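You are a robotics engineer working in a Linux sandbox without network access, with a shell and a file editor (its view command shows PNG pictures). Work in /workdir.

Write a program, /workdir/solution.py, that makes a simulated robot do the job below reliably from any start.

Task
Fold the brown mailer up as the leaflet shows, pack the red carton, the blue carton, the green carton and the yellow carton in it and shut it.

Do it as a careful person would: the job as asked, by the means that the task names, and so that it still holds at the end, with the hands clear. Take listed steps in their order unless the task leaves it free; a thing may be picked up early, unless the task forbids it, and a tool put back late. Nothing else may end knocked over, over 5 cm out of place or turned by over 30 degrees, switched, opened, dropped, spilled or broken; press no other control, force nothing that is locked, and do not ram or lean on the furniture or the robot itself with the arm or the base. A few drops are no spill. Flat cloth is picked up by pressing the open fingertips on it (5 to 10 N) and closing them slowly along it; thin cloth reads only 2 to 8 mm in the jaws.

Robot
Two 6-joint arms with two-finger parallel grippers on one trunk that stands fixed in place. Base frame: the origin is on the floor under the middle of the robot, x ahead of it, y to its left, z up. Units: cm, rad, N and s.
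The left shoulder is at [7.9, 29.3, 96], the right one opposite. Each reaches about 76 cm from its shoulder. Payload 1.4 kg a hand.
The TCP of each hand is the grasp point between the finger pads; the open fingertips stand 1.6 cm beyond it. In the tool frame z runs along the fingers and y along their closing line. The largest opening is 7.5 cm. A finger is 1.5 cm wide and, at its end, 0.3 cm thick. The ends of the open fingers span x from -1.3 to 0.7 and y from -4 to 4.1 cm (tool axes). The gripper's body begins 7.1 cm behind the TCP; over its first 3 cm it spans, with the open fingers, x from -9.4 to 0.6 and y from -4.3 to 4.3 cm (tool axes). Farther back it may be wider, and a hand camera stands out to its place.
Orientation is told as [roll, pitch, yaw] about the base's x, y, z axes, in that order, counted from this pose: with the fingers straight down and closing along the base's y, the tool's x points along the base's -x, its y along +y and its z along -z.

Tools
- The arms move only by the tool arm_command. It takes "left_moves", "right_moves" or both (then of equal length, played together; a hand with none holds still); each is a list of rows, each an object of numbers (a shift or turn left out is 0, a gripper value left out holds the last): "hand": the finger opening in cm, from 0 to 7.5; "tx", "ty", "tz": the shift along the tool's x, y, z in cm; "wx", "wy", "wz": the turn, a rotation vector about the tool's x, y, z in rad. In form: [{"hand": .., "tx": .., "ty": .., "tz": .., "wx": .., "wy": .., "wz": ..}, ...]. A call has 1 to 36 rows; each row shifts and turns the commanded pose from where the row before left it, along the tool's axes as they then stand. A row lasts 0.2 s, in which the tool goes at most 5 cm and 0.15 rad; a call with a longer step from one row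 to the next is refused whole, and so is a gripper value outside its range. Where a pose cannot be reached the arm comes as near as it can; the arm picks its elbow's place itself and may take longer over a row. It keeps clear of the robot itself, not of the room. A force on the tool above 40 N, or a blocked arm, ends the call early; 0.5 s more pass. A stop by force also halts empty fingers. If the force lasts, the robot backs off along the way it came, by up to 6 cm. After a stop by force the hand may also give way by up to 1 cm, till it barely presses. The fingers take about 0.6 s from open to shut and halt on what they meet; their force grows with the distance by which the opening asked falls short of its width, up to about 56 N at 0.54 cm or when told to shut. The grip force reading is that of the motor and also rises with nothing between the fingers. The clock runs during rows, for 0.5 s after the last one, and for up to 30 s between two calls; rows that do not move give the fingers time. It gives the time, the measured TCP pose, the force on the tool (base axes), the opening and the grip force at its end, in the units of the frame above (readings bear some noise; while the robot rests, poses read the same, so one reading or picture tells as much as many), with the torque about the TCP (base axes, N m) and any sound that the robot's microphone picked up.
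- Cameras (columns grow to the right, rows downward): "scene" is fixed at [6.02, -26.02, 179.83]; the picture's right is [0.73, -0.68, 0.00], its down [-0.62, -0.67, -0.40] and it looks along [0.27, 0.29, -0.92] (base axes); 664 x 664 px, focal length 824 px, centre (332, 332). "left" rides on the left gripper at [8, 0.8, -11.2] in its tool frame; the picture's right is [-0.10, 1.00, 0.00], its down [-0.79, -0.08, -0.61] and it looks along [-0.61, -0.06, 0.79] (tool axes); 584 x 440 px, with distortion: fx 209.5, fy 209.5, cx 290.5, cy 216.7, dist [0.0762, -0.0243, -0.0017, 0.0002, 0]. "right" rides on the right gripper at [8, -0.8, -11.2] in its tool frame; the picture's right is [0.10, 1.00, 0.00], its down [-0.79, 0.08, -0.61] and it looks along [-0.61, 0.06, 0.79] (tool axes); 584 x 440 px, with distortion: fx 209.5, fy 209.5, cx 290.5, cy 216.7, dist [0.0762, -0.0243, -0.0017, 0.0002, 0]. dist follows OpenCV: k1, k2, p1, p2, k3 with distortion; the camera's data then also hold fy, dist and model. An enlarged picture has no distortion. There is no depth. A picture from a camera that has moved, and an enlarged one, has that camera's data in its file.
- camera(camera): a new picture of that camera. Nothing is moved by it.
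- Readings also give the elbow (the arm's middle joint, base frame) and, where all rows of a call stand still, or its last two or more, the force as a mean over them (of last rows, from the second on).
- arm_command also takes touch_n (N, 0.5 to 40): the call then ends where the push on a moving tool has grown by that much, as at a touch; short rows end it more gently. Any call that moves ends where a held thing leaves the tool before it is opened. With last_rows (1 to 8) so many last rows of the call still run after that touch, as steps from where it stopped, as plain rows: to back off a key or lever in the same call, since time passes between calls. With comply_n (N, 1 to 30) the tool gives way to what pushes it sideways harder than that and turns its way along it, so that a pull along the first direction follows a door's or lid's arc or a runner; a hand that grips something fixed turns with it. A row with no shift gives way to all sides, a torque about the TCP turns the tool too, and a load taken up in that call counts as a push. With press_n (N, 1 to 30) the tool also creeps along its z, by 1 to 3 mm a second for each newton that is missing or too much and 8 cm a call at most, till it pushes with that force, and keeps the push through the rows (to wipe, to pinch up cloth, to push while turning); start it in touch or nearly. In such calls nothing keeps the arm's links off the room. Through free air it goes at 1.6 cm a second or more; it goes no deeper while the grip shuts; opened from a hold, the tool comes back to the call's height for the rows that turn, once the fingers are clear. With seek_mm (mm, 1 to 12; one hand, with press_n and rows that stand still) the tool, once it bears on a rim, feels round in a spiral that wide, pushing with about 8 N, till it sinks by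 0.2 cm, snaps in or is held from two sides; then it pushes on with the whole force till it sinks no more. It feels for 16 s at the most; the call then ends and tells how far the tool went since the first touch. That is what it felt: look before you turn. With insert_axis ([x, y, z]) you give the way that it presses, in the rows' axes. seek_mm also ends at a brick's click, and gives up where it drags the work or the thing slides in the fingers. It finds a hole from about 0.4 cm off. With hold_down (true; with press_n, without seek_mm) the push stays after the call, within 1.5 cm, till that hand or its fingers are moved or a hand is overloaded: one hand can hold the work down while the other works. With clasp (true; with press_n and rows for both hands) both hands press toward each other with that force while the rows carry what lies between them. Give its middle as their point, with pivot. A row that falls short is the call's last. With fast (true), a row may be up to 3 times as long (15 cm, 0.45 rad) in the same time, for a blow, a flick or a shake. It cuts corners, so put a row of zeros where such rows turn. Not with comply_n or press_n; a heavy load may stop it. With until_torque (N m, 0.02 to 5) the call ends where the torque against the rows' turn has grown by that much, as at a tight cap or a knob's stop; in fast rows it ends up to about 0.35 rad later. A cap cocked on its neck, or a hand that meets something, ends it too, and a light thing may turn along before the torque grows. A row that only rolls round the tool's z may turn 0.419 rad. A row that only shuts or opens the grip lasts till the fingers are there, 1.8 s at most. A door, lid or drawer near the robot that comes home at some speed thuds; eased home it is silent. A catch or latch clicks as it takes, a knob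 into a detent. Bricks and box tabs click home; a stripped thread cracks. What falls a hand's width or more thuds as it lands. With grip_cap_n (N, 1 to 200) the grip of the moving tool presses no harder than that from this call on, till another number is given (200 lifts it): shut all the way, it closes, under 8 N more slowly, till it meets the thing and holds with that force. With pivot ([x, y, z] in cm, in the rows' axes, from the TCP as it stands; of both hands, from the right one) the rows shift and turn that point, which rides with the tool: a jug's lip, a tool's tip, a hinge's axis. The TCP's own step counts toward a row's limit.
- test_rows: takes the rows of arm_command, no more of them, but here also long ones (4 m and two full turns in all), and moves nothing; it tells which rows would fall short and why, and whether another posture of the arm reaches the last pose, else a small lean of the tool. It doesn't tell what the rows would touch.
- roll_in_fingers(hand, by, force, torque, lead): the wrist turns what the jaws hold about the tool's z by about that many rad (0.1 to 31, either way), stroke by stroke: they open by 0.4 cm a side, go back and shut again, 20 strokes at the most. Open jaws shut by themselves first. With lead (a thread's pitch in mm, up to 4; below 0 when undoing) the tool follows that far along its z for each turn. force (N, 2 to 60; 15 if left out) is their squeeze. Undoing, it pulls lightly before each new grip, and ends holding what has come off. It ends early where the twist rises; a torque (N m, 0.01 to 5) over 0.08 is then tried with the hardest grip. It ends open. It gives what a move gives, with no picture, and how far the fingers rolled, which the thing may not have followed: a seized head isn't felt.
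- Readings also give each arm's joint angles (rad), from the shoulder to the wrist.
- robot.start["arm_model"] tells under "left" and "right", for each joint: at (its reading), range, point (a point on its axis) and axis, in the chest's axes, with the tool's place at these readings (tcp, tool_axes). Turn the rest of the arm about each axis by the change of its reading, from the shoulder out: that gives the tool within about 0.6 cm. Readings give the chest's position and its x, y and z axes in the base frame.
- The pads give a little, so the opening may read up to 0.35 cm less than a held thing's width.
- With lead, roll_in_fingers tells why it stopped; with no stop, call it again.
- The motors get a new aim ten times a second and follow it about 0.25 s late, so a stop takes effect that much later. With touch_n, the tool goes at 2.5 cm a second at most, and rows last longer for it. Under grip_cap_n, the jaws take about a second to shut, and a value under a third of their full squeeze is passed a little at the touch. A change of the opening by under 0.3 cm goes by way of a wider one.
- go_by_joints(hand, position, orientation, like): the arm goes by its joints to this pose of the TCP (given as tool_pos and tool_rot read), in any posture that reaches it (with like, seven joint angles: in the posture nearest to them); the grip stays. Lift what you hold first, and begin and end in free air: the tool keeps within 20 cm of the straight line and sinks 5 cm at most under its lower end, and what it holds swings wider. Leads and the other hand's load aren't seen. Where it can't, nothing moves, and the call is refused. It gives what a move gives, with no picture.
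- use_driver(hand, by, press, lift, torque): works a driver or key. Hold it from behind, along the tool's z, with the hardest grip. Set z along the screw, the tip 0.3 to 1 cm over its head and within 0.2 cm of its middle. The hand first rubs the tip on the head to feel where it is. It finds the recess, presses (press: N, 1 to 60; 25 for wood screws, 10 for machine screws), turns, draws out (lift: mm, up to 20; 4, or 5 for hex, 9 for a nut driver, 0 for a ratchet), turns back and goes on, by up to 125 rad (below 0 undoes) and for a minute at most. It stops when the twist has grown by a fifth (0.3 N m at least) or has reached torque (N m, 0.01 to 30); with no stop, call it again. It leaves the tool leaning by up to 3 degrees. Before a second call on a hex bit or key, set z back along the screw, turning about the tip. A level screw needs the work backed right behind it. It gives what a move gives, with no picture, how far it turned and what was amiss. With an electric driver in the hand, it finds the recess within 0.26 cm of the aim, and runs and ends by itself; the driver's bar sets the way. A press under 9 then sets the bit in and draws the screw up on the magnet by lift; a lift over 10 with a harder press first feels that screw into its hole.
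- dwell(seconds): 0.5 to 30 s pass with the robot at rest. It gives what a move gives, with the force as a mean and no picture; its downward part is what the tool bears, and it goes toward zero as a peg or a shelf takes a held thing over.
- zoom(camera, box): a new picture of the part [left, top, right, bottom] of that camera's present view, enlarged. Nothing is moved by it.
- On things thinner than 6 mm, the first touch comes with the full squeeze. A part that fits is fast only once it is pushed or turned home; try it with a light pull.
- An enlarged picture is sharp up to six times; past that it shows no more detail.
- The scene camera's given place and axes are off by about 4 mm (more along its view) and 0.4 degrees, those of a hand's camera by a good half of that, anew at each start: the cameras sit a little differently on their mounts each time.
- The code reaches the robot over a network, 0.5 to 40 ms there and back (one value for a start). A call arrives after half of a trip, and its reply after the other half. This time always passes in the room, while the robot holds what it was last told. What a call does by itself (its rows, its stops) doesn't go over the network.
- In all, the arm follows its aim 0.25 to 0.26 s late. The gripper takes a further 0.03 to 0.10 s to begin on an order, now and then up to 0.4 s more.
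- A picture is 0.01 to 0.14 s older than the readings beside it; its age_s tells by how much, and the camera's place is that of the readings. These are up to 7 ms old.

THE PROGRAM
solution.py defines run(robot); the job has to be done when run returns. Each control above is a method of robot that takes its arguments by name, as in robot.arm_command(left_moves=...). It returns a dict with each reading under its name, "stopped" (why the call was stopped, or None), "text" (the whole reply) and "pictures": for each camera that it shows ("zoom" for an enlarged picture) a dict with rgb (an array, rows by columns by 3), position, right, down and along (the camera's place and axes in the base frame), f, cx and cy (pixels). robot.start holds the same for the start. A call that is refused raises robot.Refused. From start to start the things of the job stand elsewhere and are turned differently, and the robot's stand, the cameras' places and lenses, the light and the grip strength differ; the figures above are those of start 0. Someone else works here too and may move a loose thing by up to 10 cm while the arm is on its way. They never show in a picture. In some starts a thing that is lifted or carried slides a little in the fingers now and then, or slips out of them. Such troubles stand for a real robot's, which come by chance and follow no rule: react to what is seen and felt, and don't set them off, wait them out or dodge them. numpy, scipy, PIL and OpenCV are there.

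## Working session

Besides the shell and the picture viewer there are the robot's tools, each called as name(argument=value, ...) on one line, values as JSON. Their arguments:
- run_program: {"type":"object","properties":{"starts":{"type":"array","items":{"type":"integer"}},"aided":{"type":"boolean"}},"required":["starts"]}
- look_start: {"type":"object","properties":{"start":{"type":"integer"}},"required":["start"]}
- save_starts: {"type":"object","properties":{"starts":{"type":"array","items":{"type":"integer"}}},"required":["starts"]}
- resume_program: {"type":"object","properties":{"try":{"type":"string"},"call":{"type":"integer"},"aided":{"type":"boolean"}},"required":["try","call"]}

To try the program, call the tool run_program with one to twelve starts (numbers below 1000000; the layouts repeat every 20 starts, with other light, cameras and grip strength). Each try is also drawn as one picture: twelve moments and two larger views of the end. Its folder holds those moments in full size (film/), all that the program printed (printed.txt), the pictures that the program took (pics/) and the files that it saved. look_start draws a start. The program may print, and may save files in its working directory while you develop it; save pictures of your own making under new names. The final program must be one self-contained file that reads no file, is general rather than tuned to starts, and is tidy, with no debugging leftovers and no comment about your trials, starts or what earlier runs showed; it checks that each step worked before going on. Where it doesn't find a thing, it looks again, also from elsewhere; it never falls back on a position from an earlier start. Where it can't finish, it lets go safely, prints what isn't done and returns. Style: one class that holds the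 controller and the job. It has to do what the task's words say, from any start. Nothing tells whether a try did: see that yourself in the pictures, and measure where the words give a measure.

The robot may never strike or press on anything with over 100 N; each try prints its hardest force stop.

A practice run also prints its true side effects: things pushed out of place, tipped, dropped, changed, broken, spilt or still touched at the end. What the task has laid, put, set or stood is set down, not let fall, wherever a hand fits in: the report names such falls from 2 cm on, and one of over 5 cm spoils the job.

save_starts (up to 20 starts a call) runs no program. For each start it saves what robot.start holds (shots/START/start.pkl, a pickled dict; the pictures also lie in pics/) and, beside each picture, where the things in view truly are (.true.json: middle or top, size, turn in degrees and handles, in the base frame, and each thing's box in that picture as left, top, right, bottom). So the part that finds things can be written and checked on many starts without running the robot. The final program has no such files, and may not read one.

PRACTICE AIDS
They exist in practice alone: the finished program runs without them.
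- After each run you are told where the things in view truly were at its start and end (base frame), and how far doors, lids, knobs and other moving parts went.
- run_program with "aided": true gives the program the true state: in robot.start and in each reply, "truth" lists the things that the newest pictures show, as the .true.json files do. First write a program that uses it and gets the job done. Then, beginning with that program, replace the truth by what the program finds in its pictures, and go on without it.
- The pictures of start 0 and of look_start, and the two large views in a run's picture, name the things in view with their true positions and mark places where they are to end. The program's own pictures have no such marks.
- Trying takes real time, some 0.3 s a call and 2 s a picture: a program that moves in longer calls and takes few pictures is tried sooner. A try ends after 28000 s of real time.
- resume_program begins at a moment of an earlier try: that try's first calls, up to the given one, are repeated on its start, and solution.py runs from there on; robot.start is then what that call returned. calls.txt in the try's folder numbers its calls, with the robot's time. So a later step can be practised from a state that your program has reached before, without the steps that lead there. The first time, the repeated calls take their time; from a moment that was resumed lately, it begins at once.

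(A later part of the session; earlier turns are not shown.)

```bash
cd /workdir; ls; ls dev runs; cat dev/lib0.py dev/exp0.py dev/mk.sh dev/l.sh
```

```text
dev
pics
runs
shots
solution.py
start0
dev:
a1.py
a2.py
a3.py
a4.py
a5.py
a6.py
a7.py
all0.png
all1.png
arm0.py
cal14.pkl
cal14.py
cal9.pkl
dry.py
exp0.py
geo0.py
hinge.py
kin.py
l.sh
lib0.py
m.png
m2.png
mk.sh
model.py
mont.py
rect.png
rect_raw.png
s.png
sim.py
vis0.py

runs:
002_start19
002_start5
003_start10
004_start14
004_start9
005_start14
006_start14
007_start14
008_start14
009_start14
import pickle, time, numpy as np, cv2
from scipy.spatial.transform import Rotation as Rot
R0=np.diag([-1.,1,-1])
def rpy(r): return Rot.from_euler('xyz',r).as_matrix()@R0
def rv(v): return Rot.from_rotvec(v).as_matrix()
def logr(R): return Rot.from_matrix(R).as_rotvec()
class Bot:
    def __init__(s,robot):
        s.r=robot; s.last=robot.start; s.log=open('log.txt','w'); s.rec=[]
        s.cmd={h:s.meas(h) for h in ('left','right')}
    def say(s,*a):
        print(*a,file=s.log,flush=True)
    def meas(s,h): return np.array(s.last[h+'_tool_pos'],float),rpy(s.last[h+'_tool_rot'])
    def rows(s,h,p,R,step=4.,n=None):
        p0,Ra=s.cmd[h]; w=logr(Ra.T@R)
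        n=n or int(max(1,np.ceil(np.linalg.norm(p-p0)/step),np.ceil(np.linalg.norm(w)/.14)))
        out=[]
        for k in range(n):
            t=(Ra@rv(w*k/n)).T@(p-p0)/n
            out.append(dict(zip(('tx','ty','tz','wx','wy','wz'),map(float,[*t,*(w/n)]))))
        s.cmd[h]=(np.array(p,float),R)
        return out
    def go(s,h,p,R=None,hand=None,step=4.,**kw):
        R=s.cmd[h][1] if R is None else R
        rows=s.rows(h,np.array(p,float),R,step)
        if hand is not None: rows[0]['hand']=hand
        for k in range(0,len(rows),36):
            s.last=s.r.arm_command(**{h+'_moves':rows[k:k+36]},**kw)
        s.note(h)
    def note(s,h):
        m=s.meas(h); c=s.cmd[h]; L=s.last
        s.say('t',L['t'],h,'cmd',c[0].round(2),'err',(m[0]-c[0]).round(2),np.degrees(logr(m[1]@c[1].T)).round(1),'F',L[h+'_contact_force'],'w',L[h+'_gripper_width'],L['stopped'],list(L.get('pictures',{})))
    def keep(s,r,tag=''):
        s.rec.append((tag,{k:v for k,v in s.last.items() if k!='pictures'},r)); return r
    def zoom(s,P,rad,tag=''):
        c=s.r.start['pictures']['scene']; d=np.array(P)-c['position']; z=d@c['along']
        x=d@c['right']/z*c['f']+c['cx']; y=d@c['down']/z*c['f']+c['cy']; q=min(331,rad/z*c['f'])
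        x=np.clip(x,q,664-q); y=np.clip(y,q,664-q)
        return s.keep(s.r.zoom(camera='scene',box=[int(x-q),int(y-q),int(x+q),int(y+q)]),tag)
    def save(s): pickle.dump(s.rec,open('rec.pkl','wb'))
np.set_printoptions(suppress=True,linewidth=200,precision=2)
L_,R_='left','right'
def ori(yaw,lu=0,lv=0):
    "yaw deg; fingers point toward +u by lu deg, toward +v by lv deg"
    return rv(np.radians([lv,-lu,0]))@rv([0,0,np.radians(yaw)])@R0
SH={'front wall':'F','back wall':'B','lid':'Lid','tuck flap':'T'}
for s_ in ('left','right'):
    for a_,b_ in (('front ear','fe'),('back ear','be'),('outer wall','o'),('wall top','t'),('inner wall','i'),('lid wing','w')): SH[s_+' '+a_]=s_[0].upper()+b_
class X(Bot):
    def __init__(s,robot):
        super().__init__(robot); s.ch={h:Chain(AM[h]) for h in (L_,R_)}; s.x={h:np.array(CAL[h]) for h in CAL}
        s.c=np.array([33.47,.27,74.]); s.B=rv([0,0,np.radians(7.05)]); s.q={h:s.qr(h) for h in s.ch}; s.aim={h:s.tip(h) for h in s.ch}
    def qr(s,h): return s.ch[h].ik(*s.meas(h),np.array(s.last[h+'_joint angles'])[[0,1,3,4,5,6]])[0]
    def tip(s,h):
        p,R=truepose(s.ch[h],s.x[h],s.qr(h)); return s.B.T@(p+R[:,2]*1.6-s.c),s.B.T@R
    def path(s,h,way,step):
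        out=[]; p0,Ra=s.aim[h]
        for w in way:
            p=np.array(w[0],float); R=w[1] if len(w)>1 and w[1] is not None else Ra; g=w[2] if len(w)>2 else None; r=logr(R@Ra.T)
            n=int(max(1,np.ceil(np.linalg.norm(p-p0)/step),np.ceil(np.linalg.norm(r)/min(.12,step*.12))))
            for k in range(1,n+1): out.append((p0+(p-p0)*k/n,rv(r*k/n)@Ra,g))
            p0,Ra=p,R
        s.aim[h]=(p0,Ra); rows=[]
        for p,R,g in out:
            R=s.B@R; a,A,s.q[h],mg=readpose(s.ch[h],s.x[h],s.B@p+s.c-R[:,2]*1.6,R,s.q[h])
            if mg<.02: s.say('LIMIT',h,p,s.q[h])
            rr=s.rows(h,a,A,4.9)
            if g is not None: rr[0]['hand']=float(g)
            rows+=rr
        return rows
    def mv(s,h,*way,step=3.,tag='',**kw):
        rows=s.path(h,way,step)
        for k in range(0,len(rows),36): s.last=s.r.arm_command(**{h+'_moves':rows[k:k+36]},**kw)
        s.rep(h,tag)
        if s.last['stopped'] or 'out of reach' in s.last['text']:
            for k in (L_,R_):
                if k==h or s.last['stopped']: s.cmd[k]=s.meas(k); s.aim[k]=s.tip(k); s.q[k]=s.qr(k)
    def rep(s,h,tag=''):
        L=s.last; s.say(tag,L['t'],h[0],'aim',s.aim[h][0],'at',s.tip(h)[0],'F',(s.B.T@L[h+'_contact_force']).round(1),'w',L[h+'_gripper_width'],L['stopped'] or '',[l for l in L['text'].split('\n') if 'sound' in l or 'short' in l or 'hear' in l] or '',s.tr(L))
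    def tr(s,L):
        o=''
        for t in L.get('truth',[]):
            if t['name']=='brown mailer': o+='box%s %d/%d'%((s.B.T@(t['centre']-s.c)).round(1),t['yaw']+83,t['tilt'])
            if 'now' in t and abs(t['now'])>.4: o+=' %s=%d'%(SH[t['name'][13:]],t['now'])
        return o
    def shot(s,p=(3,0,3),rad=22): s.say('   pic',s.tr(s.zoom(s.B@p+s.c,rad)))
    def hcam(s,h): s.say('   pic',s.tr(s.keep(s.r.camera(camera=h),h)))
def arc(h0,out,r,a):
    a=np.radians(a); return np.array(h0,float)+r*np.cos(a)*np.array(out)+[0,0,r*np.sin(a)]
cat dev/lib0.py dev/kin.py dev/arm0.py dev/cal14.py dev/exp0.py - > solution.py
d=$(ls -d runs/* | tail -1); cat $d/log.txt; python3 dev/mont.py dev/m.png ${1:-3} ${2:-500} $(ls $d/pics/*.png | grep -v /000_)
```

```bash
cd /workdir; cat dev/kin.py dev/arm0.py; head -c 1500 dev/cal14.py; echo; sed -n '/^def run/,$p' solution.py; cat runs/009*/log.txt | head -80
```

```text
class Chain:
    def __init__(s,m,chest=(0,0,96.)):
        k=[0,1,3,4,5,6]
        s.q0=np.array(m['at'])[k]; s.lim=np.array(m['range'])[k]
        s.pt=np.array(m['point'])[k]+chest; a=np.array(m['axis'])[k]; s.ax=a/np.linalg.norm(a,axis=1)[:,None]
        s.p=np.array(m['tcp'])+chest; s.R=Rot.from_matrix(np.array(m['tool_axes']).T).as_matrix()
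    def fk(s,q,full=False):
        R=np.eye(3); t=np.zeros(3); P=[];A=[]; Q=Rot.from_rotvec(s.ax*(q-s.q0)[:,None]).as_matrix()
        for i in range(6):
            P.append(R@s.pt[i]+t); A.append(R@s.ax[i])
            t=t+R@(s.pt[i]-Q[i]@s.pt[i]); R=R@Q[i]
        if full: return R@s.p+t,R@s.R,np.array(P),np.array(A)
        return R@s.p+t,R@s.R
    def ik(s,p,R,q=None):
        q=(s.q0 if q is None else q).copy()
        for _ in range(60):
            a,B,P,A=s.fk(q,True); e=np.r_[p-a,20*logr(R@B.T)]
            if np.abs(e).max()<1e-3: break
            J=np.r_[np.cross(A,a-P).T,20*A.T]; d=np.linalg.solve(J.T@J+.1*np.eye(6),J.T@e)
            q+=d*min(1,.4/np.abs(d).max())
        return q,(np.minimum(q-s.lim[:,0],s.lim[:,1]-q).min() if np.abs(e).max()<.01 else -9)
def grav(p,R,P,A):
    ms=[(1,1.47,(P[1]+P[2])/2),(2,.98,(P[2]+P[3])/2),(3,.47,P[4]),(4,.4,P[5]),(5,.7,p+R@[-4.4,0,-9])]
    return np.array([sum(m*.0981*((c-P[j])[0]*A[j][1]-(c-P[j])[1]*A[j][0]) for k,m,c in ms if k>=j) for j in range(6)])
C0=np.array([35,0,74.])
def truepose(ch,x,q):
    dq=x[:6]+x[12:18]*grav(*ch.fk(q,True)); p,R=ch.fk(q+np.radians(dq)); Rb=rv(np.radians(x[21:24]))
    return Rb@(p-C0)+C0+x[18:21],Rb@R
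def readpose(ch,x,p,R,q):
    Rb=rv(np.radians(x[21:24])); q,_=ch.ik(Rb.T@(p-C0-x[18:21])+C0,Rb.T@R,q)
    q=q-np.radians(x[:6]+x[12:18]*grav(*ch.fk(q-np.radians(x[:6]),True)))
    return *ch.fk(q),q,(np.minimum(q-ch.lim[:,0],ch.lim[:,1]-q).min() if _>-9 else -9)
AM= {'left': {'at': [-0.63303, 0.42743, 0.0, 1.41721, 1.2891, 1.57848, -0.62169], 'range': [[-2.58309, 3.01942], [-1.53589, 2.05949], [0.0, 0.0], [0.03491, 3.05433], [-1.53589, 1.53589], [0.03491, 3.10669], [-2.05949, 2.05949]], 'point': [[6.0, 30.0, -4.09], [7.61, 31.18, 0.0], [7.61, 31.18, 0.0], [16.44, 37.65, 24.03], [36.76, 52.57, 23.18], [39.99, 54.94, 15.81], [36.81, 52.64, 12.25]], 'axis': [[0.0, 0.0, -1.0], [-0.5916, 0.8063, 0.0], [0.0, 0.0, 0.0], [-0.5916, 0.8063, 0.0], [-0.5916, 0.8063, 0.0], [0.8062, 0.5916, 0.0078], [-0.0017, -0.0108, 0.9999]], 'slides': [False, False, False, False, False, False, False], 'tcp': [32.44, 52.73, -0.86], 'tool_axes': [[-0.9999, -0.0114, -0.0018], [-0.0114, 0.9999, 0.0108], [0.0017, 0.0108, -0.9999]]}, 'right': {'at': [-0.57037, 0.08168, 0.0, 1.71618, 1.35176, 1.57935, -0.56077], 'range': [[-2.58309, 3.01942], [-1.53589, 2.05949], [0.0, 0.0], [0.03491, 3.05433], [-1.53589, 1.53589], [0.03491, 3.10669], [-2.05949, 2.05949]], 'point': [[6.0, -30.0, -4.09], [7.68, -31.08, 0.0], [7.68, -31.08, 0.0], [9.5, -32.24, 26.31], [30.73, -45.86, 26.64], [34.0, -47.96, 19.21], [30.63, -45.84, 15.71]], 'axis': [[0.0, 0.0, 1.0], [0.5399, 0.8417, 0.0], [0.0, 0.0, 0.0], [0.5399, 0.8417, 0.0], [0.5399, 0.8417, 0.0], [-0.8417, 0.5399, 0.008], [-0.0114, -0.0028, -0.9999]], 'slides': [False, False, False, False, False, False, False], 'tcp': [26.09, -45.83, 2.67], 'tool_axes': [[-0.9999, 0.0096, 0.0113], [0.0095, 1.0, -0.003], [-0.0114, -0.0028, -0.9999]]}}

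def run(robot):
    b=X(robot)
    b.mv(R_,([3,-12,15],ori(20,0,30),0),([2,-7,2],)); b.mv(R_,([2,-7.5,-1.2],),step=.5,tag='hold')
    for name,O,H,out,Lf in (('ear',ori(0,0,-10),[-7.5,8.5,.15],[0,1,0],4.72),('wall',ori(-90,-12,-25),[-5.15,5,.15],[-1,0,0],5.47)):
        A=lambda r,a:(arc(H,out,r,a)+.2*np.array(out),)
        b.mv(L_,([-2,14,15],O,0),([-3,10,8],),(A(Lf+.8,0)[0]+[0,0,1],))
        b.mv(L_,(A(Lf+.6,0)[0]-[0,0,.15],),step=.5,tag='down')
        b.mv(L_,A(Lf-1.3,0),step=.4,tag='push')
        for a in (15,30,50): b.mv(L_,A(Lf-1.3,a),step=.4,tag='arc')
        b.mv(L_,A(Lf+2,55),step=1,tag='release')
        for a1 in (60,90,120,150,150,170):
            b.mv(L_,A(Lf+1.5,45),A(Lf+1,3))
            b.mv(L_,A(Lf-1.2,3),*[A(Lf-1.2,a) for a in np.linspace(15,a1,6)],step=.6,tag='fold%d'%a1)
            if a1==120: b.last=robot.dwell(seconds=10); b.rep(L_,'held'); b.hcam(L_)
            b.mv(L_,A(Lf-1,a1-25),A(Lf+2,a1-40),step=1,tag='release')
        b.last=robot.dwell(seconds=20); b.rep(L_,'wait')
    b.shot()
 4.2 r aim [ 2. -7.  2.] at [ 1.69 -7.11  2.26] F [-0.7 -0.9  1.8] w 0.0   box[0.  0.  0.1] 0/0
hold 6.1 r aim [ 2.  -7.5 -1.2] at [ 1.67 -7.15  0.1 ] F [-1.9 -6.9 19.7] w 0.0   box[0.  0.  0.1] 0/0
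 10.9 l aim [-7.5  14.22  1.15] at [-7.99 14.59  1.23] F [-0.3  0.1  2. ] w 0.0   box[0.  0.  0.1] 0/0
down 12.0 l aim [-7.5  14.02  0.  ] at [-7.65 14.18  0.08] F [0.4 0.9 2.1] w 0.0   box[0.  0.  0.1] 0/0
push 13.6 l aim [-7.5  12.12  0.15] at [-7.84 13.46  0.04] F [-0.5  5.7  5.3] w 0.0   box[0.  0.  0.1] 0/0
arc 14.7 l aim [-7.5  12.    1.04] at [-7.55 12.48  0.84] F [ 0.6  0.2 -1.9] w 0.0   box[-0.1  0.   0.1] 0/0 Lfe=1
arc 15.8 l aim [-7.5  11.66  1.86] at [-7.29 11.85  1.67] F [ 1.2  0.2 -2.4] w 0.0   box[-0.1  0.   0.1] 0/0 Lfe=1
arc 17.0 l aim [-7.5  10.9   2.77] at [-7.39 11.01  2.53] F [ 1.1  1.1 -2.1] w 0.0   box[-0.1  0.   0.1] 0/0 Lfe=1
release 18.3 l aim [-7.5  12.55  5.65] at [-7.24 12.45  5.56] F [ 1.7 -1.8 -1.7] w 0.0   box[-0.1  0.   0.1] 0/0 Lfe=1
 19.5 l aim [-7.5  14.41  0.45] at [-7.82 14.92  0.56] F [-1.3 -0.5  1.8] w 0.0   box[-0.1  0.   0.1] 0/0 Lfe=1
fold60 22.2 l aim [-7.5  10.46  3.2 ] at [-7.4  10.59  2.99] F [ 0.2  0.6 -2.7] w 0.0   box[-0.1  0.   0.1] 0/0 Lfe=1
release 24.0 l aim [-7.5  15.01  2.45] at [-7.59 15.18  2.37] F [ 0.6 -2.5 -0.5] w 0.0   box[-0.1  0.1  0.1] 0/0 Lfe=1
 25.1 l aim [-7.5  14.41  0.45] at [-8.02 14.75  0.5 ] F [-0.  -0.3  1. ] w 0.0   box[-0.1  0.1  0.1] 0/0 Lfe=1
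fold90 28.9 l aim [-7.5   8.7   3.67] at [-7.5   8.67  3.74] F [-1.2  4.   1.3] w 0.0   box[-0.1  0.1  0.1] 0/0 Lfe=1
release 30.6 l aim [-7.5  13.02  5.3 ] at [-7.21 12.94  5.17] F [ 2.7 -3.6 -1.5] w 0.0   box[-0.1  0.1  0.1] 0/0 Lfe=1
 31.8 l aim [-7.5  14.41  0.45] at [-7.74 14.82  0.48] F [-0.5 -0.8  1.4] w 0.0   box[-0.1  0.1  0.1] 0/0 Lfe=1
fold120 36.5 l aim [-7.5   6.94  3.2 ] at [-7.58  6.97  3.28] F [-1.4  3.2  0.1] w 0.0   box[-0.1  0.1  0.1] 0/0 Lfe=1
held 47.0 l aim [-7.5   6.94  3.2 ] at [-7.59  6.93  3.26] F [-0.2  0.9  0.2] w 0.0   box[-0.   0.2  0.1] 0/0 Lfe=1
   pic box[-0.   0.2  0.1] 0/0 Lfe=1
release 48.8 l aim [-7.5   9.87  6.77] at [-7.31  9.61  6.63] F [ 1.2 -2.  -1.1] w 0.0   box[-0.   0.2  0.1] 0/0 Lfe=1
 50.2 l aim [-7.5  14.41  0.45] at [-7.88 14.91  0.48] F [-0.2 -0.5  1.6] w 0.0   box[-0.   0.2  0.1] 0/0 Lfe=1
fold150 54.9 l aim [-7.5   5.65  1.91] at [-7.65  5.93  1.95] F [-1.2  2.5  0.1] w 0.0   box[-0.   0.2  0.1] 0/0 Lfe=1
release 56.7 l aim [-7.5   6.4   6.46] at [-7.33  6.23  6.25] F [ 0.5 -0.7 -2.5] w 0.0   box[-0.   0.2  0.1] 0/0 Lfe=1
 58.3 l aim [-7.5  14.41  0.45] at [-7.49 14.59  0.55] F [-0.2  0.1  2.3] w 0.0   box[-0.   0.2  0.1] 0/0 Lfe=1
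fold150 63.1 l aim [-7.5   5.65  1.91] at [-7.61  5.85  2.04] F [-1.3  2.7  1.6] w 0.0   box[-0.   0.2  0.1] 0/0 Lfe=1
release 64.8 l aim [-7.5   6.4   6.46] at [-7.31  6.24  6.38] F [-0.1 -0.5 -1.9] w 0.0   box[-0.   0.2  0.1] 0/0 Lfe=1
 66.4 l aim [-7.5  14.41  0.45] at [-7.53 14.66  0.51] F [-0.3 -1.1  1.8] w 0.0   box[-0.   0.2  0.1] 0/0 Lfe=1
fold170 72.1 l aim [-7.5   5.23  0.76] at [-7.49  5.32  0.84] F [-0.5  2.8  1.6] w 0.0   box[-0.   0.3  0.1] 0/0 Lfe=0
release 73.9 l aim [-7.5   4.38  5.3 ] at [-7.4   4.28  5.1 ] F [ 0.8  0.2 -2.6] w 0.0   box[-0.   0.3  0.1] 0/0 Lfe=0
wait 94.4 l aim [-7.5   4.38  5.3 ] at [-7.47  4.27  5.27] F [-0.1 -0.4 -1.7] w 0.0   box[-0.1  0.3  0.1] 0/0 Lfe=0
 99.3 l aim [-11.62   5.     1.15] at [-11.67   5.37   1.39] F [-0.3  0.6  1.5] w 0.0   box[-0.1  0.3  0.1] 0/0 Lfe=0
down 100.5 l aim [-11.42   5.     0.  ] at [-11.39   5.     0.1 ] F [-0.7  1.2  1.4] w 0.0   box[-0.1  0.3  0.1] 0/0 Lfe=0
push 102.0 l aim [-9.52  5.    0.15] at [-10.28   5.51   0.3 ] F [-5.6  3.3  2. ] w 0.0   box[0.3 0.6 0.1] -2/0 F=0 Lfe=0
arc 103.2 l aim [-9.38  5.    1.23] at [-9.5   4.94  1.19] F [-0.4  0.3 -1.5] w 0.0   box[0.4 0.6 0.1] -3/0 Lfe=0
arc 104.3 l aim [-8.96  5.    2.23] at [-8.88  4.9   2.12] F [-0.6 -0.2 -3.2] w 0.0   box[0.4 0.6 0.1] -3/0 Lfe=0
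arc 105.7 l aim [-8.03  5.    3.34] at [-7.87  4.97  3.18] F [ 0.3 -0.4 -2.3] w 0.0   box[0.4 0.6 0.1] -3/0 Lfe=0
release 107.0 l aim [-9.63  5.    6.27] at [-9.31  4.76  6.25] F [ 1.8 -1.5 -1.8] w 0.0   box[0.4 0.6 0.1] -3/0 Lfe=0
 108.2 l aim [-11.81   5.     0.49] at [-12.     5.46   0.68] F [0.5 0.  1.9] w 0.0   box[0.4 0.6 0.1] -3/0 Lfe=0
fold60 111.9 l aim [-7.49  5.    3.85] at [-7.26  5.    3.55] F [-0.3 -1.3 -2.6] w 0.0   box[0.4 0.6 0.1] -3/0 Lfe=0
release 113.7 l aim [-12.37   5.     2.7 ] at [-12.48   5.13   2.68] F [ 2.2 -2.7 -0.7] w 0.0   box[0.4 0.6 0.1] -3/0 Lfe=0
 115.0 l aim [-11.81   5.     0.49] at [-12.09   5.51   0.7 ] F [0.8 1.  1.2] w 0.0   box[0.4 0.6 0.1] -3/0 Lfe=0
fold90 118.7 l aim [-5.35  5.    4.42] at [-5.02  4.98  4.35] F [-3.6  1.   1.5] w 0.0   box[0.4 0.6 0.1] -3/0 Lfe=0
release 120.5 l aim [-10.15   5.     5.87] at [-10.06   5.05   5.81] F [ 2.7 -1.2 -1.8] w 0.0   box[0.4 0.6 0.1] -3/0 Lfe=0
 121.6 l aim [-11.81   5.     0.49] at [-12.04   5.44   0.62] F [1.  0.7 1.4] w 0.0   box[0.4 0.6 0.1] -3/0 Lfe=0
fold120 126.4 l aim [-3.22  5.    3.85] at [-2.95  4.91  3.95] F [-2.8  2.1  0.7] w 0.0   box[0.4 0.7 0.1] -3/0 Lfe=0
held 136.9 l aim [-3.22  5.    3.85] at [-2.95  4.93  3.95] F [-1.4 -0.2  0.8] w 0.0   box[0.4 0.7 0.1] -3/0 Lfe=0
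   pic box[0.4 0.7 0.1] -3/0 Lfe=0
release 138.7 l aim [-6.65  5.    7.51] at [-6.42  4.65  7.39] F [ 1.7 -2.5 -0.6] w 0.0   box[0.4 0.7 0.1] -3/0 Lfe=0
 140.0 l aim [-11.81   5.     0.49] at [-12.12   5.47   0.54] F [0.4 0.1 2.1] w 0.0   box[0.4 0.7 0.1] -3/0 Lfe=0
fold150 145.8 l aim [-1.65  5.    2.28] at [-1.5   5.15  2.3 ] F [-4.   1.4  0.5] w 0.0   box[0.4 0.7 0.1] -3/0 Lfe=0
release 147.6 l aim [-2.8   5.    7.17] at [-2.34  4.91  6.87] F [ 0.2  0.1 -2.8] w 0.0   box[0.4 0.7 0.1] -3/0 Lfe=0
 149.1 l aim [-11.81   5.     0.49] at [-11.97   5.54   0.5 ] F [0.4 1.3 2.5] w 0.0   box[0.4 0.7 0.1] -3/0 Lfe=0
fold150 154.8 l aim [-1.65  5.    2.28] at [-1.42  5.09  2.28] F [-3.6  2.4  2. ] w 0.0   box[0.4 0.7 0.1] -3/0 Lfe=0
release 156.6 l aim [-2.8   5.    7.17] at [-2.38  4.86  6.85] F [ 0.8  0.5 -2.2] w 0.0   box[0.4 0.7 0.1] -3/0 Lfe=0
 158.1 l aim [-11.81   5.     0.49] at [-12.14   5.53   0.42] F [0.1 1.2 2. ] w 0.0   box[0.4 0.7 0.1] -3/0 Lfe=0
fold170 163.9 l aim [-1.14  5.    0.89] at [-1.06  5.26  0.89] F [-2.9  1.8  2.5] w 0.0   box[0.4 0.7 0.1] -3/0 Lfe=0
release 165.7 l aim [-0.55  5.    5.87] at [-0.21  4.94  5.54] F [-0.8 -2.1 -2.1] w 0.0   box[0.4 0.7 0.1] -3/0 Lfe=0
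wait 186.2 l aim [-0.55  5.    5.87] at [-0.25  5.02  5.73] F [ 0.2 -1.3 -1.7] w 0.0   box[0.4 0.7 0.1] -3/0 Lfe=0
   pic box[0.4 0.7 0.1] -3/0 Lfe=0
```

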